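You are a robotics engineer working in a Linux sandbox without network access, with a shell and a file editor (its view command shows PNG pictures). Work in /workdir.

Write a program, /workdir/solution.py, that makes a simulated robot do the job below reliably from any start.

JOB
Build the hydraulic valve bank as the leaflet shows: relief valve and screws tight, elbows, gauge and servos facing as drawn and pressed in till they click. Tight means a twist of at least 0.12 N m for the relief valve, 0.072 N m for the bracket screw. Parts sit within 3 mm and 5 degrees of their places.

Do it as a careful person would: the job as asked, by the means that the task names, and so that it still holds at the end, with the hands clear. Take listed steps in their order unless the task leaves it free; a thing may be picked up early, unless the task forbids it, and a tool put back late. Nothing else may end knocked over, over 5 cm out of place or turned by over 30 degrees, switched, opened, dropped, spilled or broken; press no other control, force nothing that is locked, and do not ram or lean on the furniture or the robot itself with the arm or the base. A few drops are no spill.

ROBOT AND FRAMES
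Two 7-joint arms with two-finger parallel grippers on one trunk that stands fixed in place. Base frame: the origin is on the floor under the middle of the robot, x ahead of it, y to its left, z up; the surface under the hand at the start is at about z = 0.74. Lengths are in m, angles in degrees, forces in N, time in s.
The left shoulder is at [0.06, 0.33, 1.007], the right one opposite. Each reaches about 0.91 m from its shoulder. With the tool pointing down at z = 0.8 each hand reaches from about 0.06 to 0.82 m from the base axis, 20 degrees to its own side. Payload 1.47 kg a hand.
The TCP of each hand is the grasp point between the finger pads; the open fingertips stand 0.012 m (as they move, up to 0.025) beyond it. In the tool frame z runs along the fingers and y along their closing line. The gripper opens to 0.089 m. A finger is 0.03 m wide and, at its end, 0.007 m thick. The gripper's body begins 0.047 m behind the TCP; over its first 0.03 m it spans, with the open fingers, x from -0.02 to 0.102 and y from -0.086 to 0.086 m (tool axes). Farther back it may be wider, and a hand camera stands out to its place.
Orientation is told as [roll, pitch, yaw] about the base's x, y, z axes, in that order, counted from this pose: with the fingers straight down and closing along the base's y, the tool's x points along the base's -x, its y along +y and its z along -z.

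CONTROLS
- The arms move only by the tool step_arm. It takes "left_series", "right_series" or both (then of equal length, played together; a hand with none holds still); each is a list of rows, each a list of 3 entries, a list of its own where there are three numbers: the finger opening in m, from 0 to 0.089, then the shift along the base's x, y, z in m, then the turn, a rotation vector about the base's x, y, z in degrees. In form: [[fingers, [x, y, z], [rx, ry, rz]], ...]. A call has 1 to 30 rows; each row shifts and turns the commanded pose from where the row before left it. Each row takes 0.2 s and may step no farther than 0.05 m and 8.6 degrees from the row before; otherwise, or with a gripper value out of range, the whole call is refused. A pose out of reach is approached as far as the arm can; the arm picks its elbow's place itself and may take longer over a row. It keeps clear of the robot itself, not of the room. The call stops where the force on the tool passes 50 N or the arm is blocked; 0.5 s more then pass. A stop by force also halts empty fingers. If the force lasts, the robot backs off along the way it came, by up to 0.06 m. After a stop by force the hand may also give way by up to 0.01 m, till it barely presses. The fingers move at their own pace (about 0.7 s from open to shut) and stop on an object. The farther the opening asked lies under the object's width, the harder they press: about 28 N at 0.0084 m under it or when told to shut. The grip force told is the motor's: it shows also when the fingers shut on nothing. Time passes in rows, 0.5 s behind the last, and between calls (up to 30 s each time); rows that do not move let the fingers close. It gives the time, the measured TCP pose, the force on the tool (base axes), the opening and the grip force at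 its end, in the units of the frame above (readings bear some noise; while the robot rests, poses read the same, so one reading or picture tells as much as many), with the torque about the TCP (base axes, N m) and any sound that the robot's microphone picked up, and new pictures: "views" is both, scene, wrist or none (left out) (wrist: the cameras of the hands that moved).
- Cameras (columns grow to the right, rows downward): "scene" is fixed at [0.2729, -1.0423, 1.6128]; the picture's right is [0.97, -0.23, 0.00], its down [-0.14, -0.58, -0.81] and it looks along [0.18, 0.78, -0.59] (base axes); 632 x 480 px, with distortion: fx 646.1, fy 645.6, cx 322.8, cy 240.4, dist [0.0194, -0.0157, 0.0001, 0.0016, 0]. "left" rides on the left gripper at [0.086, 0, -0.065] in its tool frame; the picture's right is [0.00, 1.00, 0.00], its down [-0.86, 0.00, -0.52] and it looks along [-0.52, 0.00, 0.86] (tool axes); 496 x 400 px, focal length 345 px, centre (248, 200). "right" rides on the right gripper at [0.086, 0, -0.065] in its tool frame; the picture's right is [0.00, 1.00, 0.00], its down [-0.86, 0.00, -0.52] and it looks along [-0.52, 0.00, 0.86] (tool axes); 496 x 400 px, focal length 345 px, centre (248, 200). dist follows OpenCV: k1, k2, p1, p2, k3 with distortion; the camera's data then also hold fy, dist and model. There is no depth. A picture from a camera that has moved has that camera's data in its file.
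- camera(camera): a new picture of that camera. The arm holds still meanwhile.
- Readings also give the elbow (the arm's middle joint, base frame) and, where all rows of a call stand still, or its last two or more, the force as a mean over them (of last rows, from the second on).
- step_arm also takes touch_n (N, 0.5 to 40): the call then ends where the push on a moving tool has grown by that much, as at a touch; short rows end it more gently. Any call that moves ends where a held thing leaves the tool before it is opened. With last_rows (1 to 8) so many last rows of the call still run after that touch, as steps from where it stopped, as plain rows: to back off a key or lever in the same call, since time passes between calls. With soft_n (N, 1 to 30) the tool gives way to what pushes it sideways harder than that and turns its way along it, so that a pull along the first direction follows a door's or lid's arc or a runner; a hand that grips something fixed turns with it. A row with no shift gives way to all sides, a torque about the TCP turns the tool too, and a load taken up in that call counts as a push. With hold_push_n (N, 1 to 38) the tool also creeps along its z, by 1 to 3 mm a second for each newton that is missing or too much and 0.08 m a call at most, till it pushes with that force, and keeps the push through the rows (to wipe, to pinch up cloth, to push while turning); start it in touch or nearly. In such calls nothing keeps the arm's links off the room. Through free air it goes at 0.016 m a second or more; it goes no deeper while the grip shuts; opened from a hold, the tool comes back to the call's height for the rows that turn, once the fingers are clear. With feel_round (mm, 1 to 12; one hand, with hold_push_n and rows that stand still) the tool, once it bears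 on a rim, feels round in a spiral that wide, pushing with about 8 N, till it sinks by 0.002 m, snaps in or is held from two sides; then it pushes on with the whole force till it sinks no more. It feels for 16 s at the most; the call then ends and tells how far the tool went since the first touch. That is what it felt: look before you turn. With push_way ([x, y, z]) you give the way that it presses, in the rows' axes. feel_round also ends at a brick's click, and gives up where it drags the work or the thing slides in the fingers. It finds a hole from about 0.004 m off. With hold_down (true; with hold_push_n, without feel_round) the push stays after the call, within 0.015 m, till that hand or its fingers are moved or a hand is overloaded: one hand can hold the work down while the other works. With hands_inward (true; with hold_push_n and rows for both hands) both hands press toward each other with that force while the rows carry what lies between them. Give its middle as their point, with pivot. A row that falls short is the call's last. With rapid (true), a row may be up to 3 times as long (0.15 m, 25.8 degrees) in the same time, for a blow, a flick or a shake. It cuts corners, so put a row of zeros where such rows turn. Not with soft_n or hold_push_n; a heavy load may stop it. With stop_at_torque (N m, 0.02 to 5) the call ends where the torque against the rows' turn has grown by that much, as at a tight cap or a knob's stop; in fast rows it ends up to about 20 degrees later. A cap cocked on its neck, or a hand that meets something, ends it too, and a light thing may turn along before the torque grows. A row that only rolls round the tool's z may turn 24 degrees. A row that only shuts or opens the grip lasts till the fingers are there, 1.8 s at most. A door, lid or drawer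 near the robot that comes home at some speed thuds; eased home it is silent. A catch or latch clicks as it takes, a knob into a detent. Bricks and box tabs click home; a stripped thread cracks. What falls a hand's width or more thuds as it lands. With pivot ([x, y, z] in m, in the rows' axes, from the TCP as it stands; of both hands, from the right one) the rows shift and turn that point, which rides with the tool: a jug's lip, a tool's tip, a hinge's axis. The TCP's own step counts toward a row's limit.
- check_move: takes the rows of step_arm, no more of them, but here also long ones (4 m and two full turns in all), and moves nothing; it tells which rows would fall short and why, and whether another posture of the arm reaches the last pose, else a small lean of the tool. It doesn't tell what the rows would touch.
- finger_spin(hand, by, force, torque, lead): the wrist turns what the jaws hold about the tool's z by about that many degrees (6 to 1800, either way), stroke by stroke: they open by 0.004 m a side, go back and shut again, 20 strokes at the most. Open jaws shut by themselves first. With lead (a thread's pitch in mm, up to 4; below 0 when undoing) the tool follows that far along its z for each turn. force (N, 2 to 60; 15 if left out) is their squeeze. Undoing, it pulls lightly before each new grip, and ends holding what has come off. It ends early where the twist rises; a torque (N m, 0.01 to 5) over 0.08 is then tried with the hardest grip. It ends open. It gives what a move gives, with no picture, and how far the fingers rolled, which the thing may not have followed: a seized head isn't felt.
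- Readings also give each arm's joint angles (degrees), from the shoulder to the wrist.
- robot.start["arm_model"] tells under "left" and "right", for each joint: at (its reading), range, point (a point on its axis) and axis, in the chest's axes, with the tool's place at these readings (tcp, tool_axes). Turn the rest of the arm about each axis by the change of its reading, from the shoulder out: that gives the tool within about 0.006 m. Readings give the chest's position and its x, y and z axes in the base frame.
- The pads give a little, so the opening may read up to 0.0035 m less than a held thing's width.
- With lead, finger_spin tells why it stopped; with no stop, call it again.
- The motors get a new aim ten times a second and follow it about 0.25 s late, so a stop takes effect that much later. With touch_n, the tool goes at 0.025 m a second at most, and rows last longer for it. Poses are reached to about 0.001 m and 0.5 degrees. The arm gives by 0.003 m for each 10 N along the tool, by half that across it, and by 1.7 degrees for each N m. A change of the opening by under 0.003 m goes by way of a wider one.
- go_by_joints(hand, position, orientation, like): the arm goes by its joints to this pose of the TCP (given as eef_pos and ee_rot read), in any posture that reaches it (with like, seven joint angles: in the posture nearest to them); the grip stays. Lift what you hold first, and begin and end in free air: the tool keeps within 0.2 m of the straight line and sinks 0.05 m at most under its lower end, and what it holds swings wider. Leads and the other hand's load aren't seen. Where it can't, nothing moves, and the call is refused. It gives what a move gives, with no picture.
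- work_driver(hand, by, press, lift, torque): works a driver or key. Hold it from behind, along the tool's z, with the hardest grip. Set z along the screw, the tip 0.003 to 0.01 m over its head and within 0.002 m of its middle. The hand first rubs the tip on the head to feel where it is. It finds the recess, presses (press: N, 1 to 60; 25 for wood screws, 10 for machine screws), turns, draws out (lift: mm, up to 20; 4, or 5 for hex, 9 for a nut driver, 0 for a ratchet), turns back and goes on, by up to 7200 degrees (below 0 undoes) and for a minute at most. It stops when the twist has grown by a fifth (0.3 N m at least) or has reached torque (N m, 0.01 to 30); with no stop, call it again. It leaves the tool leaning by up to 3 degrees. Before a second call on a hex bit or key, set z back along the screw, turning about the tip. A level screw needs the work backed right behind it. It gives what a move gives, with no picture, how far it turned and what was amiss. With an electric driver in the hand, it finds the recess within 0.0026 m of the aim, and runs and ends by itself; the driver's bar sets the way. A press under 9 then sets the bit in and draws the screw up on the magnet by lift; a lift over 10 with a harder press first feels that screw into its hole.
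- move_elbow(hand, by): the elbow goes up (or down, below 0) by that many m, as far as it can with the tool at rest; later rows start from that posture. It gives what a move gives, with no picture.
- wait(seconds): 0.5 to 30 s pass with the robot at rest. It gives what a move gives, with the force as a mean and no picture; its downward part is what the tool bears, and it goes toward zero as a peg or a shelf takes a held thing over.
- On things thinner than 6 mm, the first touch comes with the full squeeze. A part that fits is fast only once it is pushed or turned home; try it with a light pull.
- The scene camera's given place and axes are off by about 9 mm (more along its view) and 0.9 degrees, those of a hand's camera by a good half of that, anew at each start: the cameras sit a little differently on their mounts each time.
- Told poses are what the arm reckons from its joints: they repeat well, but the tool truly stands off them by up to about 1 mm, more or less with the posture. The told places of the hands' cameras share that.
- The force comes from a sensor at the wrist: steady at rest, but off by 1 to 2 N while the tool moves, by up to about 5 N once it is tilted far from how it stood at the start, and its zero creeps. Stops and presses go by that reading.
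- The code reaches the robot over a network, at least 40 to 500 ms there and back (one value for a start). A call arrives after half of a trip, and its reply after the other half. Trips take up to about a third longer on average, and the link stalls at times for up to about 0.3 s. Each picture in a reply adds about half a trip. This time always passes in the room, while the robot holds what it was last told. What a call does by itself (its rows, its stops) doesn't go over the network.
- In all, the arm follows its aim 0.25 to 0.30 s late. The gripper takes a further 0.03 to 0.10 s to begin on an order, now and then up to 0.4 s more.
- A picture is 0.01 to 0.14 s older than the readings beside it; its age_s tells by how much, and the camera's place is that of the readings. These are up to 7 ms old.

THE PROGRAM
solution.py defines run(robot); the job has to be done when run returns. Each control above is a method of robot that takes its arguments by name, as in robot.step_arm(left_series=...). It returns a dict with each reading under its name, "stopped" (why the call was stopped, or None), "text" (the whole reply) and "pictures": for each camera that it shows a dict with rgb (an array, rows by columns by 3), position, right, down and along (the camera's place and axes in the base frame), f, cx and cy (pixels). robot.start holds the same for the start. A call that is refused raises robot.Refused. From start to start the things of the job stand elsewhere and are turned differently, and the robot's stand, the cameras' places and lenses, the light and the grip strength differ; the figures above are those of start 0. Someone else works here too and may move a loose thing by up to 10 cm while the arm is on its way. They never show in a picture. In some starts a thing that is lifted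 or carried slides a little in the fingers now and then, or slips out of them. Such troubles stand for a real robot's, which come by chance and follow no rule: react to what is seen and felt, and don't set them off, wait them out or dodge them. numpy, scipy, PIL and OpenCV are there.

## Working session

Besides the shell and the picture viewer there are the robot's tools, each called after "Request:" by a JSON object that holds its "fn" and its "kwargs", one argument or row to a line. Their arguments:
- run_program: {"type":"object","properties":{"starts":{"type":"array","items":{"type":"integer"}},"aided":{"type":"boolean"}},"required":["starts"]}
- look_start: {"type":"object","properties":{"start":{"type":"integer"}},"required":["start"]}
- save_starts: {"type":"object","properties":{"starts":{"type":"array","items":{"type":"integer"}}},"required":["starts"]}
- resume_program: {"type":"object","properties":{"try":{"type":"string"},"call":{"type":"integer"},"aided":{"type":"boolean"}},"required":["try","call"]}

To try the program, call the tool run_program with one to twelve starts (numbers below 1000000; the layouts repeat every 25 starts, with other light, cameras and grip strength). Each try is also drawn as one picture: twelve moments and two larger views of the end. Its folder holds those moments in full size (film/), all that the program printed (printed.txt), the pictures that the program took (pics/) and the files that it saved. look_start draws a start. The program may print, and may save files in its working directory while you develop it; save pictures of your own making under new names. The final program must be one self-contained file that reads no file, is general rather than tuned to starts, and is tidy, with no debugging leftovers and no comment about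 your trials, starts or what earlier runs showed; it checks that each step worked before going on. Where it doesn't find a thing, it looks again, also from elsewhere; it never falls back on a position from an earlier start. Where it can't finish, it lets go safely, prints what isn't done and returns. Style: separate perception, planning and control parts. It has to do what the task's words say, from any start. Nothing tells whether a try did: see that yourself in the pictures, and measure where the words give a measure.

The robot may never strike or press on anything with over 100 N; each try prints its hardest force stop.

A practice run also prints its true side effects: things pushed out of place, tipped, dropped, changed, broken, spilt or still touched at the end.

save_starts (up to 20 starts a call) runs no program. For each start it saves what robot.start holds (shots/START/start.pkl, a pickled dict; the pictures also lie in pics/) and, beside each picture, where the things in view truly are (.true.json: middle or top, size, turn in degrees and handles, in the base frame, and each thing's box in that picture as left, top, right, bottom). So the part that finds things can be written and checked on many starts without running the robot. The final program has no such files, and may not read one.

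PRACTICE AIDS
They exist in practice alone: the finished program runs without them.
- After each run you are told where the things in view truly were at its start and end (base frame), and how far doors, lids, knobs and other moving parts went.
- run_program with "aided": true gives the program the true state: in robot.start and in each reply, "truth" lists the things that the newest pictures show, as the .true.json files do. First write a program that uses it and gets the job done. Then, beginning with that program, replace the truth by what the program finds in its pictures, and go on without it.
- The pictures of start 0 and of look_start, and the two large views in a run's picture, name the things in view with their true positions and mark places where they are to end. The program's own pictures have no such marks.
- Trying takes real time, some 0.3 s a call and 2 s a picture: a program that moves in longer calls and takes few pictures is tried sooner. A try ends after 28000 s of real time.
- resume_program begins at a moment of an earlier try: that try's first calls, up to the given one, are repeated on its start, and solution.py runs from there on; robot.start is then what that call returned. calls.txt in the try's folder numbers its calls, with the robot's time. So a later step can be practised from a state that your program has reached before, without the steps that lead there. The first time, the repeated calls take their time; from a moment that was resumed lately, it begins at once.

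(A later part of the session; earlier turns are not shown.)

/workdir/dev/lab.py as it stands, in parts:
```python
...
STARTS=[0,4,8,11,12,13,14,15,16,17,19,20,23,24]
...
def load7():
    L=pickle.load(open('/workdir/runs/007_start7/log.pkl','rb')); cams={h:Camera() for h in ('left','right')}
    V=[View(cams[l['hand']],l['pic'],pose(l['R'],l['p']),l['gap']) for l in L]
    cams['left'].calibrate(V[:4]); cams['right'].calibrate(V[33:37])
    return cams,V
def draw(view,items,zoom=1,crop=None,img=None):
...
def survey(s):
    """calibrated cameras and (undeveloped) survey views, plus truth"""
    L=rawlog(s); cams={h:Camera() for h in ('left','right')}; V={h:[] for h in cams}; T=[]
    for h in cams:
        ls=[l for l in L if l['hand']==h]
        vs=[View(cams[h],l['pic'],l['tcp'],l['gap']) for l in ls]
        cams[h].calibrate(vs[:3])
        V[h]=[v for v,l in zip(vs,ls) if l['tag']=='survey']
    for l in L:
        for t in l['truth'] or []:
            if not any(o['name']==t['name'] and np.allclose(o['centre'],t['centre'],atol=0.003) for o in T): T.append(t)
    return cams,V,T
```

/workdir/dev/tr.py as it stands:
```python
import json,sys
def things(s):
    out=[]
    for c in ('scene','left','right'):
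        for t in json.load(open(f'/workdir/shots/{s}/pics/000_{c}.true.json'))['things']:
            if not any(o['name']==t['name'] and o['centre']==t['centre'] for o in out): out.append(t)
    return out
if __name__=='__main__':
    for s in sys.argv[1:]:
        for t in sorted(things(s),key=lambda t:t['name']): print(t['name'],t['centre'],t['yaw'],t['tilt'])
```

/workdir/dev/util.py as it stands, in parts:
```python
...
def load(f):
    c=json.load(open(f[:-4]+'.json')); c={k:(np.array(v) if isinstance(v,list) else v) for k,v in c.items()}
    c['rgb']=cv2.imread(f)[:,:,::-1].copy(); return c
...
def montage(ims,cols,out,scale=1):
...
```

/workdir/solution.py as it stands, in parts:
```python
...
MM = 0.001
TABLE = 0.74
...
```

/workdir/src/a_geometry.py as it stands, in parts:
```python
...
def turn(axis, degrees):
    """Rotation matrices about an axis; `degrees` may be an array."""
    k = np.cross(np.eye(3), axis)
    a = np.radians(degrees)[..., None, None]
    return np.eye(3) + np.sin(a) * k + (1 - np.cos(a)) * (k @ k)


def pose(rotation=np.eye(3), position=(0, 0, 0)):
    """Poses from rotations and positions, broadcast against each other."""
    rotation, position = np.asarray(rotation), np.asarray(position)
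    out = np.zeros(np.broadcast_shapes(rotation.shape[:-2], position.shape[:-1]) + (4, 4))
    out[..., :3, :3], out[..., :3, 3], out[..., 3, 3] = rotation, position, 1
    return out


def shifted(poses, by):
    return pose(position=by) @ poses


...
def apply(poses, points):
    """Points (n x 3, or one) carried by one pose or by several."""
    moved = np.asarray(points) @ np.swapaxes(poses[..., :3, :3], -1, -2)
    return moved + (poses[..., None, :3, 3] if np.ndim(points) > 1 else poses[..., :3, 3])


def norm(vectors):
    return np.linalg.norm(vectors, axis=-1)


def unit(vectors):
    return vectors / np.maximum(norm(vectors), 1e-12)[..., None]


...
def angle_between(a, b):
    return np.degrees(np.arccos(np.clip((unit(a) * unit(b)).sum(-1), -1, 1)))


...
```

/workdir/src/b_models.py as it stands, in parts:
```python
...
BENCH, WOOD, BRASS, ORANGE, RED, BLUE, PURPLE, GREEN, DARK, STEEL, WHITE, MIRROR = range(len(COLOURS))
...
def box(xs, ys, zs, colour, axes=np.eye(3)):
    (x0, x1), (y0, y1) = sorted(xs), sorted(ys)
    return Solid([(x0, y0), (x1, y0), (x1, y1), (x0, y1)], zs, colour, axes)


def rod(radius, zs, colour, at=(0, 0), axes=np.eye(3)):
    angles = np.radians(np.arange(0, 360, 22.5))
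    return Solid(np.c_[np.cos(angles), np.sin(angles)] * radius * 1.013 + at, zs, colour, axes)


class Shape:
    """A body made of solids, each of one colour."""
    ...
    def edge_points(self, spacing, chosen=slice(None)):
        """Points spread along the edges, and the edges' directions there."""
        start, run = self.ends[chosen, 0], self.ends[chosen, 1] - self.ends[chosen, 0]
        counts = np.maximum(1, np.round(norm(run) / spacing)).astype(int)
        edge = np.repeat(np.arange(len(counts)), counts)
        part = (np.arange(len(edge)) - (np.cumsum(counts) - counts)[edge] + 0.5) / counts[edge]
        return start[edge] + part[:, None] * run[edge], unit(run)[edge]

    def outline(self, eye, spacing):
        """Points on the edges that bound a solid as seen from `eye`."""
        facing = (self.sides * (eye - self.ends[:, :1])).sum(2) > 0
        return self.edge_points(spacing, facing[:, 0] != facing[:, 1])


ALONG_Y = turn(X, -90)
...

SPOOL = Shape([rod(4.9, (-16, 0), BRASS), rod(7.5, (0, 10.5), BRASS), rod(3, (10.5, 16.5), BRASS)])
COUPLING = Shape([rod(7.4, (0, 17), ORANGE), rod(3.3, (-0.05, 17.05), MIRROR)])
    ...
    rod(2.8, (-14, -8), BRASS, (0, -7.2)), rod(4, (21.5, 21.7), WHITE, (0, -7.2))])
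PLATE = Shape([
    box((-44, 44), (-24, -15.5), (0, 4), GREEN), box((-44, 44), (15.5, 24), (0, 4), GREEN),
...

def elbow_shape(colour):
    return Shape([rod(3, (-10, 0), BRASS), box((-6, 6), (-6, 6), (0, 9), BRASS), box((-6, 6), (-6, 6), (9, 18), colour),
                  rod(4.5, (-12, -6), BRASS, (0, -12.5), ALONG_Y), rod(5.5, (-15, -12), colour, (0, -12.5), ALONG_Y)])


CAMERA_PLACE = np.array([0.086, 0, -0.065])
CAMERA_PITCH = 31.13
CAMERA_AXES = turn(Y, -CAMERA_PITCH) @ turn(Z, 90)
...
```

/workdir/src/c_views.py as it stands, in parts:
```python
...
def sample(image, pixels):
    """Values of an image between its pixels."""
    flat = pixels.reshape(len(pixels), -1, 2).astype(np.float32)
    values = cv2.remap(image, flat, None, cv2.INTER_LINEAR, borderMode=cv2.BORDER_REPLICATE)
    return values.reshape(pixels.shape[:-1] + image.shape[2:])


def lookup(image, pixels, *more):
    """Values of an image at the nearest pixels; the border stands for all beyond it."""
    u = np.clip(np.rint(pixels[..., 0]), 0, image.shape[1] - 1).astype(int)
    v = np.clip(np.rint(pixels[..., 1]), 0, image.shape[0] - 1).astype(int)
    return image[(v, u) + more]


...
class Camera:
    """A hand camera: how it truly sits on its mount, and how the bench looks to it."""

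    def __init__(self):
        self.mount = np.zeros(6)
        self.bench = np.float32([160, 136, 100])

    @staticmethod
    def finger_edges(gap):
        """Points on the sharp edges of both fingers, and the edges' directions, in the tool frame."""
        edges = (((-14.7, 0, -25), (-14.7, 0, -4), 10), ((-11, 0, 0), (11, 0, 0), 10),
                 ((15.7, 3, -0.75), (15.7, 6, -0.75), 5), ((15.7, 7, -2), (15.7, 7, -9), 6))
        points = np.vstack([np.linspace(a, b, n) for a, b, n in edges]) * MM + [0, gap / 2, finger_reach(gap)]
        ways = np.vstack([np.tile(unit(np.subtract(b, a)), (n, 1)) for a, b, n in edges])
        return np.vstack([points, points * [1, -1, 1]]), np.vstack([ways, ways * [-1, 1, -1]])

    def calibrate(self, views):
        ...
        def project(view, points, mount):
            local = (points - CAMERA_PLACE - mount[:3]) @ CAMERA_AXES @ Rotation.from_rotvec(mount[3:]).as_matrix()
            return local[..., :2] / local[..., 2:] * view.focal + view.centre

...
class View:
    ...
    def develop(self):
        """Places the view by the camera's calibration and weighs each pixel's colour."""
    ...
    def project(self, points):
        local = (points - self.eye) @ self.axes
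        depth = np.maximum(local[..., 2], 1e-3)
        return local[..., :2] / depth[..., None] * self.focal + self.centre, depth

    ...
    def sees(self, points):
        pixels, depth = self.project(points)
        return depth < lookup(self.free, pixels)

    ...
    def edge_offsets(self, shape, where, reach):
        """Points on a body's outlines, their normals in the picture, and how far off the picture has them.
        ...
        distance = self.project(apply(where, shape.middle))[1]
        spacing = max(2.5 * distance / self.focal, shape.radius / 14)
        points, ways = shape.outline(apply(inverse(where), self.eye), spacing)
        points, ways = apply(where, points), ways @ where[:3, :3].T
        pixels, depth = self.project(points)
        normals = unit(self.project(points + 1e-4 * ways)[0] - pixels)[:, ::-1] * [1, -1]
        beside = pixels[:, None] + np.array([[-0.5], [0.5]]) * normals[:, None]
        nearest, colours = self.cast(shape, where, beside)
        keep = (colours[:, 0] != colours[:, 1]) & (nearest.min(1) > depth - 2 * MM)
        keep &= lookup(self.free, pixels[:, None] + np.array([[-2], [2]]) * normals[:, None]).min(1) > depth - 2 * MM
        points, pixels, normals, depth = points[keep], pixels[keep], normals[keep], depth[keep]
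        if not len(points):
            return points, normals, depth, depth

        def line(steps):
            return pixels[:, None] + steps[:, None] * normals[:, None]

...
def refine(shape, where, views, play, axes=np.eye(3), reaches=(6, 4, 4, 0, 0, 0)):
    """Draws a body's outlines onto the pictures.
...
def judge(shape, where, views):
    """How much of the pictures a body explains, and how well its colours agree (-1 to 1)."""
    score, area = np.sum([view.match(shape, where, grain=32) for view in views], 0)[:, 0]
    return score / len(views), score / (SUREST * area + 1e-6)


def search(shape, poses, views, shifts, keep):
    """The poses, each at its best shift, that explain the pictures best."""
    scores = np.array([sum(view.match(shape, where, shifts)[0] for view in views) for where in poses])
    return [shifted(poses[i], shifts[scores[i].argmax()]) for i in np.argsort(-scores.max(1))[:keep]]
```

View /workdir/tmp/a.png

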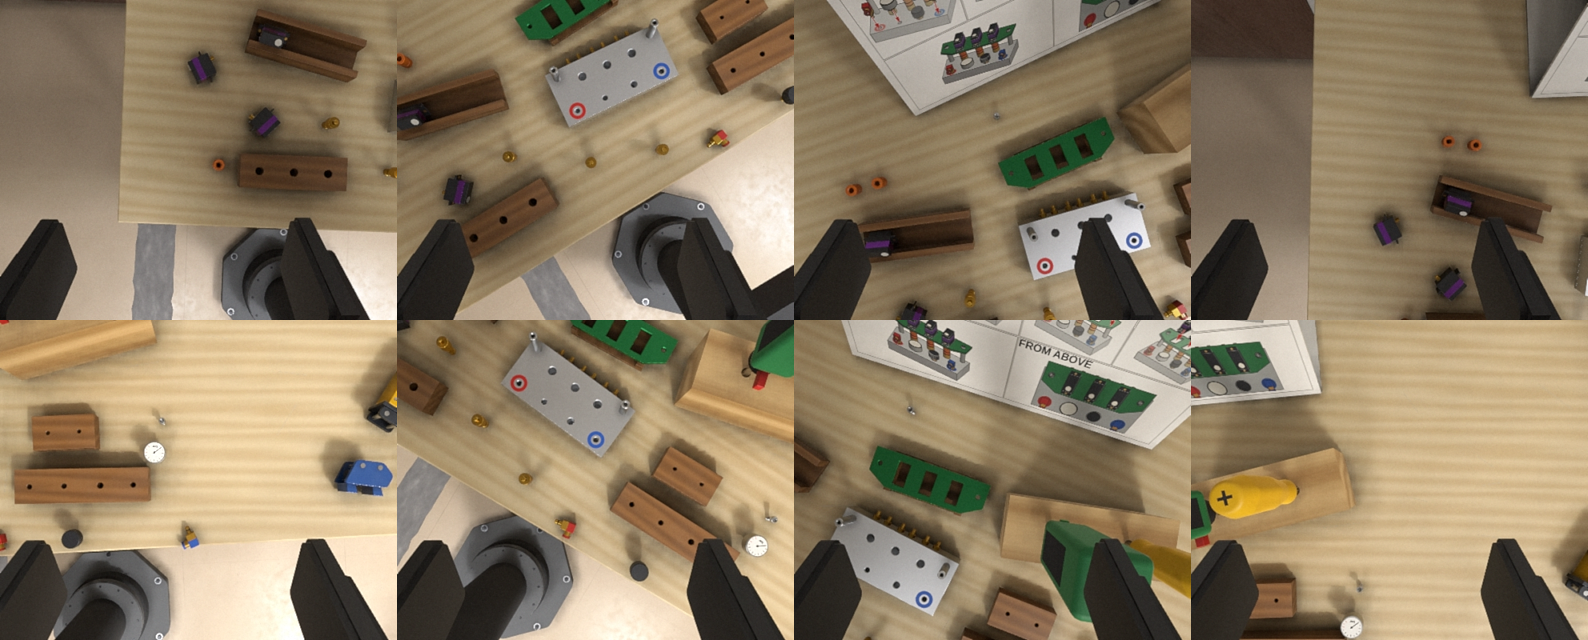

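```bash
cd /workdir; cat > tmp/t.py <<'E'
exec(open('dev/lab.py').read())
import collections
for name in ['valve servo','red elbow','blue elbow','valve spool','shaft coupling','relief valve','pressure gauge','bracket screw','servo plate','valve block']:
    rows=[(s,t) for s in range(25) for t in true_things(s) if t['name']==name]
    P=np.array([t['centre'] for s,t in rows])
    print(name,len(rows),'x',P[:,0].min(),P[:,0].max(),'y',P[:,1].min(),P[:,1].max(),rows[0][1].get('size'))
    c=collections.defaultdict(list)
    for s,t in rows: c[(t['tilt'],t['centre'][2])].append(s)
    print('   ',{k:(v if len(v)<4 else len(v)) for k,v in c.items()})
print([(s,t['centre'][:2],t['yaw']) for s in range(25) for t in true_things(s) if t['name']=='valve block'])
E
python tmp/t.py
```

```text
valve servo 75 x 0.421 0.877 y -0.424 0.465 [0.015, 0.042, 0.036]
    {(90, 0.747): 72, (48, 0.758): [0], (0, 0.767): [17], (28, 0.757): [23]}
red elbow 25 x 0.409 0.81 y -0.567 0.209 [0.012, 0.021, 0.028]
    {(90, 0.746): 23, (62, 0.747): [11], (67, 0.747): [16]}
blue elbow 25 x 0.279 0.694 y -0.44 -0.01 [0.012, 0.021, 0.028]
    {(90, 0.746): 25}
valve spool 75 x 0.398 0.793 y -0.458 0.4 [0.015, 0.015, 0.033]
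    {(0, 0.756): 73, (81, 0.747): [13, 20]}
shaft coupling 75 x 0.38 0.832 y -0.436 0.408 [0.015, 0.015, 0.017]
    {(0, 0.748): 75}
relief valve 25 x 0.413 0.765 y -0.582 0.152 [0.023, 0.023, 0.028]
    {(0, 0.754): 25}
pressure gauge 25 x 0.173 0.827 y -0.617 0.0 [0.028, 0.028, 0.028]
    {(0, 0.754): 24, (180, 0.754): [15]}
bracket screw 25 x 0.414 0.808 y -0.517 0.153 [0.009, 0.009, 0.016]
    {(0, 0.748): 25}
servo plate 25 x 0.58 0.806 y -0.51 0.101 [0.156, 0.048, 0.008]
    {(0, 0.754): 25}
valve block 25 x 0.506 0.666 y -0.392 0.097 [0.16, 0.085, 0.054]
    {(0, 0.767): 25}
[(0, [0.564, -0.005], -96.0), (1, [0.601, -0.065], -89.0), (2, [0.55, -0.067], -112.0), (3, [0.547, -0.017], -89.0), (4, [0.666, -0.036], -91.0), (5, [0.566, 0.062], -86.0), (6, [0.65, -0.005], -78.0), (7, [0.565, 0.037], -95.0), (8, [0.542, -0.022], 79.0), (9, [0.608, -0.08], -87.0), (10, [0.615, 0.097], -91.0), (11, [0.602, -0.071], -113.0), (12, [0.506, -0.392], -92.0), (13, [0.602, 0.014], -86.0), (14, [0.59, 0.076], 53.0), (15, [0.554, 0.0], -90.0), (16, [0.54, -0.069], -93.0), (17, [0.558, 0.068], -102.0), (18, [0.604, -0.127], -90.0), (19, [0.658, 0.013], 87.0), (20, [0.604, -0.05], -90.0), (21, [0.553, -0.039], -82.0), (22, [0.554, -0.05], -90.0), (23, [0.604, 0.042], 8.0), (24, [0.649, -0.039], -99.0)]
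```

```bash
cd /workdir; cat > tmp/t.py <<'E'
exec(open('dev/lab.py').read())
ims=[]
for s in [12,4,17,23,13,15]:
    cams,V,T=survey(s)
    xs,ys=np.meshgrid(np.arange(1.05,0.0,-0.003),np.arange(0.8,-0.8,-0.003),indexing='ij')
    P=np.stack([xs,ys,xs*0+0.745],-1); acc=[]
    for h in V:
        for v in V[h]:
            v.develop(); u,d=v.project(P); im=sample(v.rgb,u); im[~v.sees(P)]=np.nan; acc.append(im)
    import warnings; warnings.simplefilter('ignore')
    im=np.nan_to_num(np.nanmedian(acc,0)).astype(np.uint8).copy()
    for t in T: cv2.circle(im,(int((0.8-t['centre'][1])/0.003),int((1.05-t['centre'][0])/0.003)),7,(255,0,255),1)
    ims.append(im)
montage(ims,3,'tmp/a.png',1)
E
python tmp/t.py
```

```text
(no output)
```

View /workdir/tmp/a.png

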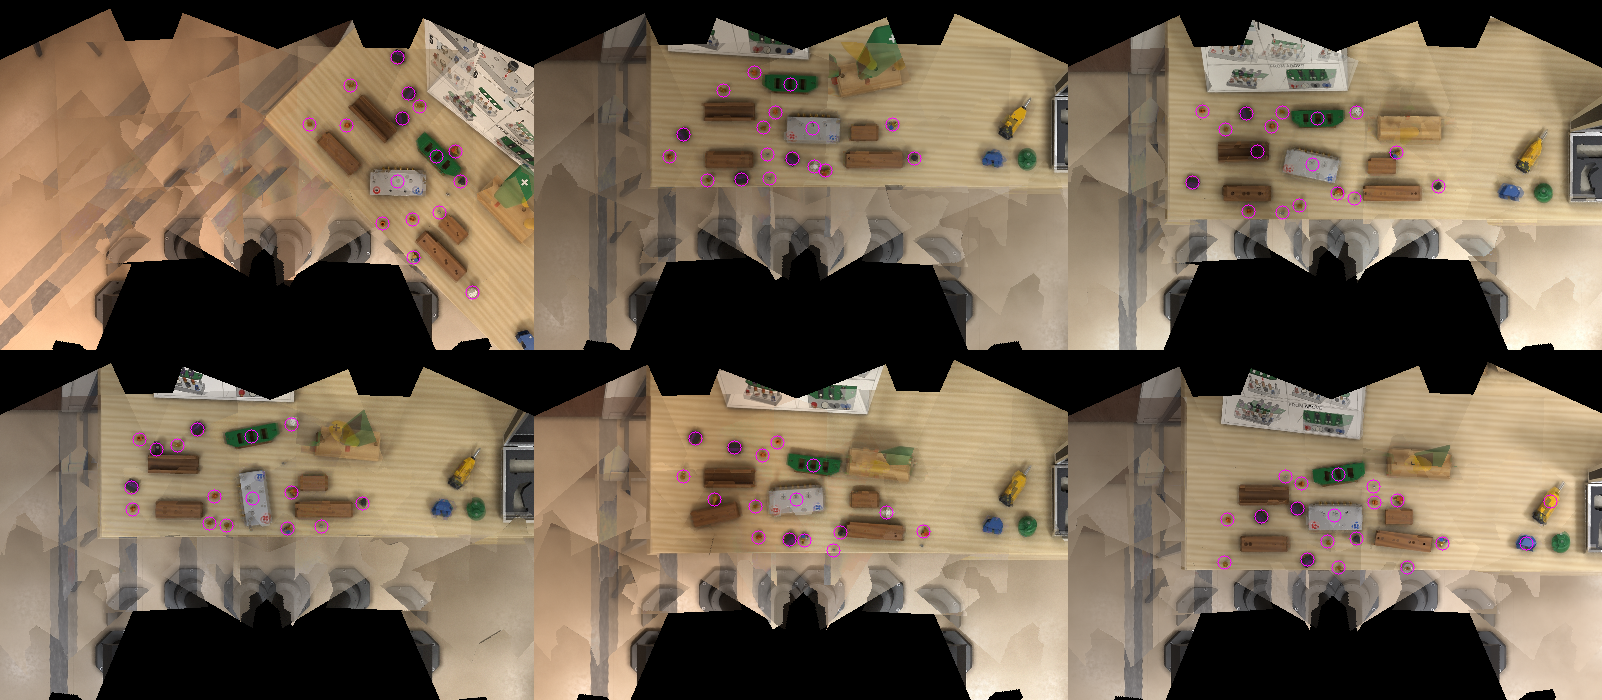

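```bash
cd /workdir; cat > tmp/t.py <<'E'
exec(open('dev/lab.py').read())
def tint(views):
    rgb=np.vstack([cv2.resize(v.rgb[:280],None,fx=0.25,fy=0.25,interpolation=cv2.INTER_AREA).reshape(-1,3) for v in views])
    rgb=rgb[(rgb.min(1)>35)&(rgb.max(1)<250)]
    c=np.log(rgb[:,:2]/rgb[:,1:])
    H,ex,ey=np.histogram2d(c[:,0],c[:,1],bins=(80,100),range=((-0.2,0.6),(-0.2,0.8)))
    H=cv2.GaussianBlur(H,(0,0),1.5)
    pk=np.argwhere((H==cv2.dilate(H,np.ones((5,5))))&(H>0.04*H.max()))
    return H,[(round(ex[i]+.005,2),round(ey[j]+.005,2),round(H[i,j]/H.max(),2)) for i,j in pk]
for s in STARTS:
    cams,V,T=survey(s)
    b=[t for t in T if t['name']=='valve block'][0]['centre']
    for h in V:
        H,pk=tint(V[h])
        vals=[]
        for v in V[h]:
            v.develop()
            P=np.array([[t['centre'][0]+0.03,t['centre'][1],0.74] for t in T]); ok=v.sees(P)
            vals+=list(lookup(v.rgb,v.project(P)[0])[ok])
        m=np.median(vals,0) if vals else np.ones(3)
        print(s,h,np.log(m[:2]/m[1:]),m,[tuple(map(float,p)) for p in pk])
E
python tmp/t.py
```

```text
0 left [0.16 0.3 ] [133. 113.  84.] [(0.04, 0.04, 0.28), (0.14, 0.28, 0.73), (0.15, 0.18, 1.0), (0.3, 0.22, 0.04)]
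0 right [0.14 0.24] [172. 150. 118.] [(-0.01, -0.04, 0.04), (0.03, 0.05, 0.22), (0.12, 0.16, 0.34), (0.14, 0.28, 1.0)]
4 left [0.18 0.32] [131. 109.  79.] [(0.08, 0.09, 0.24), (0.18, 0.22, 1.0), (0.18, 0.32, 0.55)]
4 right [0.11 0.26] [148.5 133.5 102.5] [(-0.02, -0.05, 0.07), (0.02, 0.03, 0.1), (0.09, 0.14, 0.42), (0.12, 0.18, 0.44), (0.12, 0.28, 1.0), (0.22, 0.39, 0.05)]
8 left [0.22 0.39] [144. 115.  78.] [(0.14, 0.12, 0.34), (0.22, 0.26, 1.0), (0.22, 0.37, 0.72), (0.39, 0.32, 0.07)]
8 right [0.16 0.23] [153. 131. 104.] [(0.03, 0.06, 0.2), (0.1, 0.15, 0.34), (0.14, 0.3, 1.0)]
11 left [0.19 0.32] [120.  99.  72.] [(0.09, 0.1, 0.2), (0.18, 0.24, 1.0), (0.2, 0.34, 0.53)]
11 right [0.16 0.34] [130. 111.  79.] [(0.04, 0.08, 0.09), (0.1, 0.16, 0.36), (0.15, 0.32, 1.0)]
12 left [0.31 0.43] [153.  112.5  73. ] [(0.22, 0.18, 0.17), (0.3, 0.34, 1.0), (0.3, 0.44, 0.07)]
12 right [0.17 0.37] [153.5 129.   89. ] [(0.09, 0.12, 0.52), (0.18, 0.24, 0.31), (0.18, 0.34, 1.0), (0.26, 0.46, 0.04)]
13 left [0.23 0.36] [145.5 116.   81. ] [(0.12, 0.12, 0.27), (0.2, 0.26, 1.0), (0.22, 0.37, 0.66)]
13 right [0.18 0.3 ] [145. 121.  90.] [(-0.02, -0.04, 0.04), (0.02, 0.05, 0.13), (0.1, 0.16, 0.57), (0.12, 0.28, 1.0)]
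14 left [0.17 0.31] [154. 130.  95.] [(0.08, 0.05, 0.32), (0.16, 0.2, 0.9), (0.18, 0.3, 1.0)]
14 right [0.15 0.23] [132. 114.  91.] [(-0.05, -0.06, 0.1), (-0.01, 0.02, 0.09), (0.06, 0.12, 0.41), (0.1, 0.28, 1.0)]
15 left [0.12 0.21] [158. 140. 113.] [(0.04, 0.04, 0.42), (0.14, 0.18, 1.0), (0.14, 0.26, 0.87), (0.3, 0.22, 0.07)]
15 right [0.12 0.23] [181.5 161.5 128.5] [(0.03, 0.02, 0.08), (0.1, 0.12, 0.31), (0.12, 0.24, 1.0)]
16 left [0.14 0.32] [158. 138. 100.] [(0.02, 0.09, 0.35), (0.12, 0.22, 1.0), (0.12, 0.3, 0.73), (0.28, 0.26, 0.06)]
16 right [0.19 0.36] [181.5 150.5 105. ] [(0.08, 0.12, 0.19), (0.15, 0.2, 0.22), (0.18, 0.32, 1.0)]
17 left [0.13 0.32] [134. 118.  86.] [(0.03, 0.06, 0.58), (0.12, 0.2, 1.0), (0.12, 0.28, 0.81), (0.28, 0.24, 0.05)]
17 right [0.14 0.32] [159. 138. 100.] [(-0.01, -0.05, 0.05), (0.03, 0.06, 0.1), (0.09, 0.15, 0.26), (0.12, 0.26, 1.0)]
19 left [0.09 0.24] [148. 135. 106.] [(-0.01, 0.02, 0.21), (0.09, 0.18, 1.0), (0.09, 0.28, 0.59)]
19 right [0.12 0.24] [128.  113.5  89. ] [(-0.02, -0.06, 0.05), (0.01, 0.01, 0.09), (0.09, 0.12, 0.42), (0.12, 0.18, 0.41), (0.12, 0.28, 1.0)]
20 left [0.19 0.31] [153. 127.  93.] [(0.09, 0.08, 0.24), (0.18, 0.3, 0.53), (0.18, 0.22, 1.0)]
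20 right [0.1  0.23] [143. 129. 102.] [(-0.01, 0.01, 0.09), (0.06, 0.1, 0.44), (0.09, 0.24, 1.0)]
23 left [0.1  0.24] [158. 143. 113.] [(0.02, 0.0, 0.29), (0.12, 0.24, 0.83), (0.12, 0.16, 1.0)]
23 right [0.14 0.29] [150.5 130.5  98. ] [(-0.01, -0.02, 0.09), (0.03, 0.05, 0.08), (0.09, 0.15, 0.47), (0.12, 0.2, 0.43), (0.14, 0.3, 1.0), (0.22, 0.39, 0.04)]
24 left [0.16 0.33] [139. 118.  85.] [(0.16, 0.34, 0.45), (0.16, 0.26, 1.0)]
24 right [0.2  0.36] [130. 106.  74.] [(0.03, 0.03, 0.05), (0.06, 0.1, 0.12), (0.14, 0.2, 0.51), (0.16, 0.36, 1.0), (0.26, 0.48, 0.04)]
```

```bash
cd /workdir; python - <<'E'
s=open('src/c_views.py').read()
s=s.replace('''    @staticmethod
    def finger_edges(gap):''','''    def learn_bench(self, views):
        """Takes the yellowest of the common colours for the bench's."""
        rgb = np.vstack([cv2.resize(view.rgb[:280], None, fx=0.25, fy=0.25, interpolation=cv2.INTER_AREA) for view in views])
        rgb = rgb[(rgb.min(2) > 35) & (rgb.max(2) < 250)]
        tints, bins = np.log(rgb[:, :2] / rgb[:, 1:]), np.arange(-0.3, 0.9, 0.01)
        counts = cv2.GaussianBlur(np.histogram2d(*tints.T, bins=(bins, bins))[0], (0, 0), 1.5)
        peaks = (counts == cv2.dilate(counts, np.ones((5, 5)))) & (counts > 0.03 * counts.max())
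        common = bins[np.argwhere(peaks)] + 0.005
        tint = common[np.argmax(common @ [-1.2, 1] + 0.02 * np.log(counts[peaks]))]
        self.bench = np.median(rgb[norm(tints - tint) < 0.03], 0)

    @staticmethod
    def finger_edges(gap):''')
open('src/c_views.py','w').write(s)
s=open('dev/lab.py').read()
s=s.replace('''        V[h]=[v for v,l in zip(vs,ls) if l['tag']=='survey']
''','''        V[h]=[v for v,l in zip(vs,ls) if l['tag']=='survey']
        cams[h].learn_bench(V[h])
''')
open('dev/lab.py','w').write(s)
E
cat > tmp/t.py <<'E'
exec(open('dev/lab.py').read())
cams,V=load7()
L=pickle.load(open('/workdir/runs/007_start7/log.pkl','rb'))
for h in cams: cams[h].learn_bench([v for v in V if v.camera is cams[h]]); print(cams[h].bench,cams[h].mount*1000)
for v in V: v.develop()
T=true_things(7)
def rests(shape,ups,yaws):
    out=[]
    for up in ups:
        R=Rotation.align_vectors([Z],[unit(np.array(up,float))])[0].as_matrix()
        for y in yaws:
            Ry=turn(Z,y)@R; p=-Ry@shape.middle; p[2]=TABLE-(shape.corners@Ry.T)[:,2].min(); out.append(pose(Ry,p))
    return np.array(out)
grid=lambda r,s: np.array([(x,y,0) for x in np.arange(-r,r+1e-9,s) for y in np.arange(-r,r+1e-9,s)])*MM
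ims=[]
def near(name,idx):
    c=[np.array(t['centre']) for t in T if name in t['name']]
    return min(c,key=lambda c:sum(norm(V[i].project(c)[0]-V[i].centre) for i in idx))
for name,sh,idx,ups,yaws in [('servo',SERVO,[4,5,6,7,8],[X,-X],range(0,360,15)),('coupling',COUPLING,[9,10,11],[Z],[0]),('spool',SPOOL,[12,13,14],[Z],[0]),
   ('red elbow',elbow_shape(RED),[28,29,30,31,32],[X,-X],range(0,360,15)),('relief',RELIEF,[37,38,39],[Z],[0]),('gauge',GAUGE,[43,44],[Z],[0]),('screw',SCREW,[40,41,42],[Z],[0])]:
    if name=='servo': name='valve servo'
    c=near(name,idx); vs=[V[i] for i in idx]; t0=time.time()
    P=shifted(rests(sh,ups,yaws),c*[1,1,0])
    w=search(sh,P,vs,grid(6,2),1)[0]; t1=time.time()
    w=refine(sh,w,vs,(5,5,1,2,2,15)); 
    print(name,c,(apply(w,sh.middle)-c)*1000,angle_between(w[:3,2],Z),judge(sh,w,vs),t1-t0,time.time()-t1)
    for v in vs[:3]: ims.append(draw(v,[(sh,w)],2,(apply(w,sh.middle),50)))
montage(ims,7,'tmp/a.png')
E
python tmp/t.py
```

```text
[145.12 124.31  87.81] [ 1.27 -1.91 -6.59  5.79 -0.94  3.51]
[163.19 141.5  101.88] [-0.51  0.96 -3.98 -2.89 -1.86  4.63]
valve servo [0.55 0.35 0.75] [ 0.71 -1.01  0.61] 89.92244622073989 (np.float64(44.820175453670664), np.float64(0.01586963653246842)) 0.17005658149719238 0.04007720947265625
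coupling [0.48 0.34 0.75] [ 0.78 -0.97  0.29] 2.373824237720758 (np.float64(522.0218821754864), np.float64(0.6227460158932704)) 0.002773284912109375 0.01467442512512207
spool [0.4  0.2  0.76] [ 0.26 -0.38  0.71] 1.3864193811340852 (np.float64(790.2689891776786), np.float64(0.821685877749818)) 0.0025157928466796875 0.01463770866394043
red elbow [ 0.49 -0.09  0.75] [-0.51 -1.18 -0.32] 88.7365431795694 (np.float64(128.8989930293249), np.float64(0.14570208251141978)) 0.16505932807922363 0.028792619705200195
relief [ 0.42 -0.3   0.75] [-0.45  1.15  0.51] 2.6285372144466788 (np.float64(782.7831308059704), np.float64(0.4912349715554182)) 0.0025031566619873047 0.016274690628051758
gauge [ 0.6  -0.11  0.75] [-0.98  1.43 -0.76] 1.022943498320648 (np.float64(913.7203873883352), np.float64(0.891005449532318)) 0.001300811767578125 0.014177560806274414
screw [0.75 0.03 0.75] [-6. -6.  0.] 0.0 (np.float64(0.0), np.float64(0.0)) 0.0017676353454589844 0.006104946136474609
```

View /workdir/tmp/a.png

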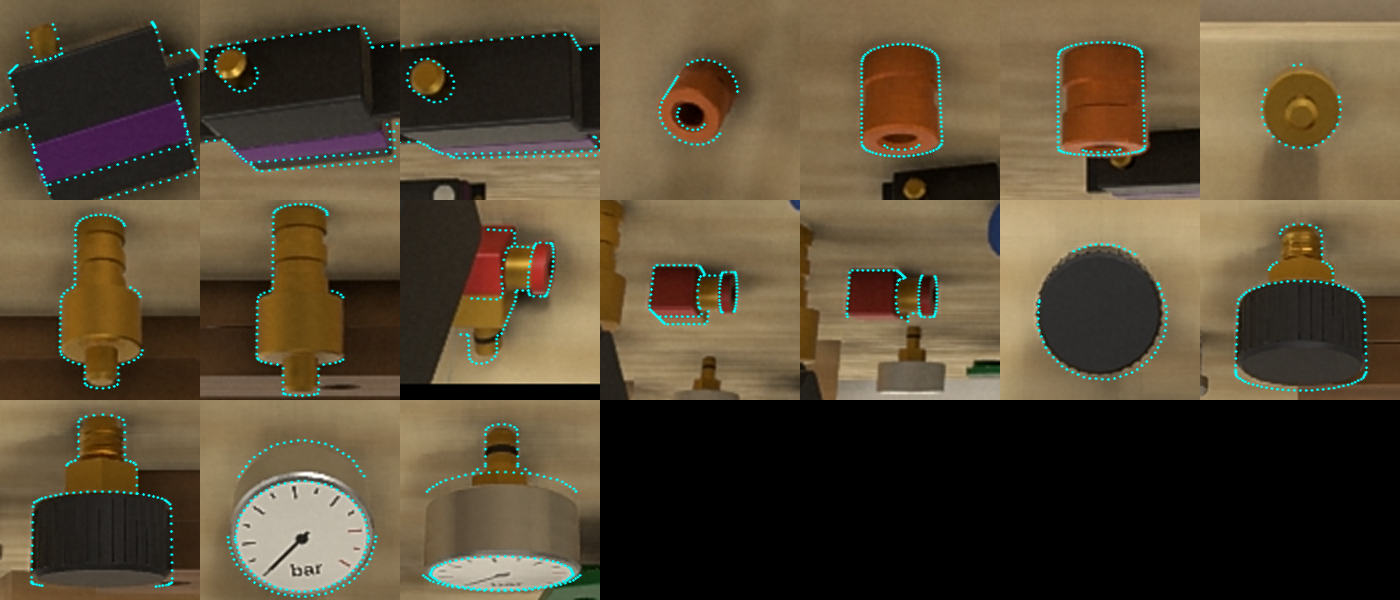

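```bash
cd /workdir; cat > dev/dims.py <<'E'
exec(open('dev/lab.py').read())
cams,V=load7()
for h in cams: cams[h].learn_bench([v for v in V if v.camera is cams[h]])
for v in V: v.develop()
T=true_things(7)
def rests(shape,ups,yaws):
    out=[]
    for up in ups:
        R=Rotation.align_vectors([Z],[unit(np.array(up,float))])[0].as_matrix()
        for y in yaws:
            Ry=turn(Z,y)@R; p=-Ry@shape.middle; p[2]=TABLE-(shape.corners@Ry.T)[:,2].min(); out.append(pose(Ry,p))
    return np.array(out)
grid=lambda r,s: np.array([(x,y,0) for x in np.arange(-r,r+1e-9,s) for y in np.arange(-r,r+1e-9,s)])*MM
def near(name,idx):
    c=[np.array(t['centre']) for t in T if name in t['name']]
    return min(c,key=lambda c:sum(norm(V[i].project(c)[0]-V[i].centre) for i in idx))
def cost(sh,w,vs):
    tot=0;n=0
    for v in vs:
        p,_,o,wt=v.edge_offsets(sh,w,0); tot+=(wt*np.exp(-(o/0.7)**2)).sum(); n+=len(o)
    return -tot/n
F={
 'valve servo':(lambda a: Shape([box((-a[0],a[0]),(-a[1],a[1]),(a[2],a[3]),DARK),box((-a[0],a[0]),(-a[4],a[4]),(0,a[5]),DARK),box((-a[0]-.15,a[0]+.15),(-a[1]-.15,a[1]+.15),(a[6],a[7]),PURPLE),rod(a[8],(-14,a[2]),BRASS,(0,a[9])),rod(a[10],(a[3],a[3]+.2),WHITE,(0,a[9]))]),[7.25,14.75,-8,21.5,21,2.5,7.5,15.5,2.8,-7.2,4],[4,5,6,7,8],[X,-X],range(0,360,15)),
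 'coupling':(lambda a: Shape([rod(a[0],(0,a[1]),ORANGE),rod(a[2],(-.05,a[1]+.05),MIRROR)]),[7.4,17,3.3],[9,10,11],[Z],[0]),
 'spool':(lambda a: Shape([rod(a[0],(-16,0),BRASS),rod(a[1],(0,a[2]),BRASS),rod(a[3],(a[2],a[4]),BRASS)]),[4.9,7.5,10.5,3,16.5],[12,13,14],[Z],[0]),
 'relief':(lambda a: Shape([rod(a[0],(-8,0),BRASS),rod(a[1],(0,a[2]),BRASS),rod(a[3],(a[2],a[4]),DARK)]),[4,6,7,11.6,20],[37,38,39],[Z],[0]),
 'gauge':(lambda a: Shape([rod(a[0],(-9,0),BRASS),rod(a[1],(0,a[2]),BRASS),rod(a[3],(a[2],a[4]),MIRROR),rod(a[5],(a[4],a[4]+.1),WHITE)]),[3,5.3,6.5,14,19,12.6],[43,44],[Z],[0]),
 'red elbow':(lambda a: Shape([rod(a[0],(-10,0),BRASS),box((-a[1],a[1]),(-a[1],a[1]),(0,a[2]),BRASS),box((-a[1],a[1]),(-a[1],a[1]),(a[2],a[3]),RED),rod(a[4],(a[5],-a[1]),BRASS,(0,-a[6]),ALONG_Y),rod(a[7],(a[8],a[5]),RED,(0,-a[6]),ALONG_Y)]),[3,6,9,18,4.5,-12,12.5,5.5,-15],[28,29,30,31,32],[X,-X],range(0,360,15)),
}
ims=[]
for name,(f,a,idx,ups,yaws) in F.items():
    a=np.array(a,float); sh=f(a); c=near(name,idx); vs=[V[i] for i in idx]
    w=search(sh,shifted(rests(sh,ups,yaws),c*[1,1,0]),vs,grid(6,2),1)[0]
    w=refine(sh,w,vs,(5,5,0.5,0.5,0.5,15)); c0=cost(sh,w,vs)
    for it in range(3):
        for i in range(len(a)):
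            ds=np.array([-1,-.6,-.3,0,.3,.6,1])*(1 if it==0 else .5)
            cs=[cost(f(a+d*np.eye(len(a))[i]),w,vs) for d in ds]; a[i]+=ds[np.argmin(cs)]
        sh=f(a); w=refine(sh,w,vs,(2,2,0.1,0.2,0.2,5),reaches=(0,0))
    print(name,a,c0,cost(sh,w,vs),'foot',(apply(w,sh.corners)[:,2].min()-TABLE)*1000)
    for v in vs[:3]: ims.append(draw(v,[(sh,w)],2,(apply(w,sh.middle),62)))
montage(ims,6,'tmp/a.png')
E
python dev/dims.py
```

```text
valve servo [ 7.25 14.6  -8.3  20.75 20.85  2.05  6.75 14.75  2.65 -7.05  2.  ] -1.098008737884201 -1.28417124838258 foot -0.018094885926633886
coupling [ 7.4  16.25  2.85] -1.210971816160805 -1.3920672647128256 foot -0.024472594074120835
spool [ 4.75  7.2  10.5   3.   15.9 ] -1.36886868696143 -1.720933535242571 foot 0.46148899065490134
relief [ 2.7   6.3   8.15 11.15 20.15] -0.8281337544591224 -1.2316287865700328 foot -0.2822126980683848
gauge [ 1.7   4.55  7.1  13.7  19.   12.45] -1.4435678072785618 -1.694784730916939 foot -0.796186301805446
red elbow [  2.55   5.85   9.5   18.     4.2  -12.    11.45   5.35 -15.  ] -1.4182619934479173 -1.5581217215433316 foot -0.12210824992342495
```

View /workdir/tmp/a.png

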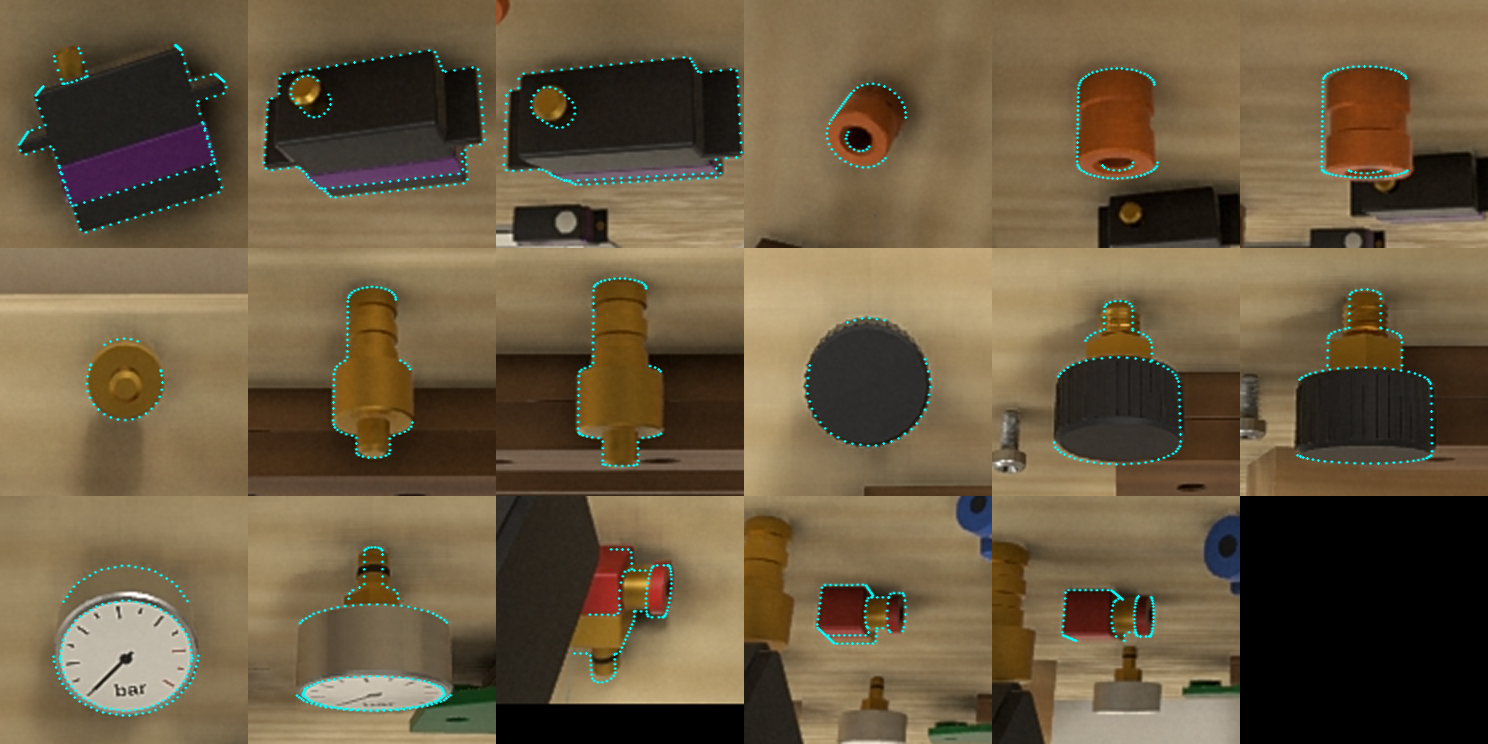

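```bash
cd /workdir; python - <<'E'
s=open('src/b_models.py').read()
a=s.index('SPOOL = Shape'); b=s.index('PLATE = Shape')
s=s[:a]+'''SPOOL = Shape([rod(4.8, (-16, 0), BRASS), rod(7.3, (0, 10.5), BRASS), rod(3, (10.5, 16.2), BRASS)])
COUPLING = Shape([rod(7.4, (0, 16.5), ORANGE), rod(3, (-0.05, 16.55), MIRROR)])
RELIEF = Shape([rod(3.8, (-8, 0), BRASS), rod(6.3, (0, 8), BRASS), rod(11.2, (8, 20), DARK)])
GAUGE = Shape([rod(2.8, (-9, 0), BRASS), rod(5, (0, 7), BRASS), rod(13.8, (7, 19), MIRROR), rod(12.5, (19, 19.1), WHITE)])
SCREW = Shape([rod(2.4, (-12, 0), STEEL), rod(4.5, (0, 4), STEEL)])
SERVO = Shape([
    box((-7.25, 7.25), (-14.6, 14.6), (-8.2, 21), DARK), box((-7.25, 7.25), (-21, 21), (0, 2.1), DARK),
    box((-7.4, 7.4), (-14.75, 14.75), (6.8, 14.8), PURPLE),
    rod(2.7, (-14, -8.2), BRASS, (0, -7.1)), rod(3.5, (21, 21.2), WHITE, (0, -7.1))])
'''+s[b:]
a=s.index('def elbow_shape'); b=s.index('CAMERA_PLACE')
s=s[:a]+'''def elbow_shape(colour):
    return Shape([rod(2.8, (-10, 0), BRASS), box((-5.9, 5.9), (-5.9, 5.9), (0, 9.5), BRASS),
                  box((-5.9, 5.9), (-5.9, 5.9), (9.5, 18), colour),
                  rod(4.2, (-12, -5.9), BRASS, (0, -11.7), ALONG_Y), rod(5.4, (-15, -12), colour, (0, -11.7), ALONG_Y)])


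'''+s[b:]
s=s.replace('''        """Points on the edges that bound a solid as seen from `eye`."""
        facing = (self.sides * (eye - self.ends[:, :1])).sum(2) > 0
        return self.edge_points(spacing, facing[:, 0] != facing[:, 1])''','''        """Points on the edges that are turned toward `eye`."""
        return self.edge_points(spacing, ((self.sides * (eye - self.ends[:, :1])).sum(2) > 0).any(1))''')
open('src/b_models.py','w').write(s)
s=open('src/c_views.py').read()
s=s.replace("(nearest.min(1) > depth - 2 * MM)","(nearest.min(1) > depth - 4.5 * MM)")
open('src/c_views.py','w').write(s)
E
cat > tmp/t.py <<'E'
exec(open('dev/lab.py').read())
ims=[]
for s,name,f in [(15,'gauge',lambda t:1),(0,'servo',lambda t:t['tilt']==48),(17,'servo',lambda t:t['tilt']==0),(23,'servo',lambda t:t['tilt']==28),(11,'red',lambda t:1),(16,'red',lambda t:1),(13,'spool',lambda t:t['tilt']>0),(4,'gauge',lambda t:1)]:
    cams,V,T=survey(s); c=np.array([t for t in T if name in t['name'] and f(t)][0]['centre'])
    vs=[v.develop() for h in V for v in V[h]]; vs=sorted([v for v in vs if v.sees(c)],key=lambda v:v.project(c)[1]+norm(v.eye-c))
    vs=(vs*4)[:4]
    ims+=[draw(v,[],3,(c,33)) for v in vs]
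montage(ims,8,'tmp/a.png')
E
python tmp/t.py
```

```text
(no output)
```

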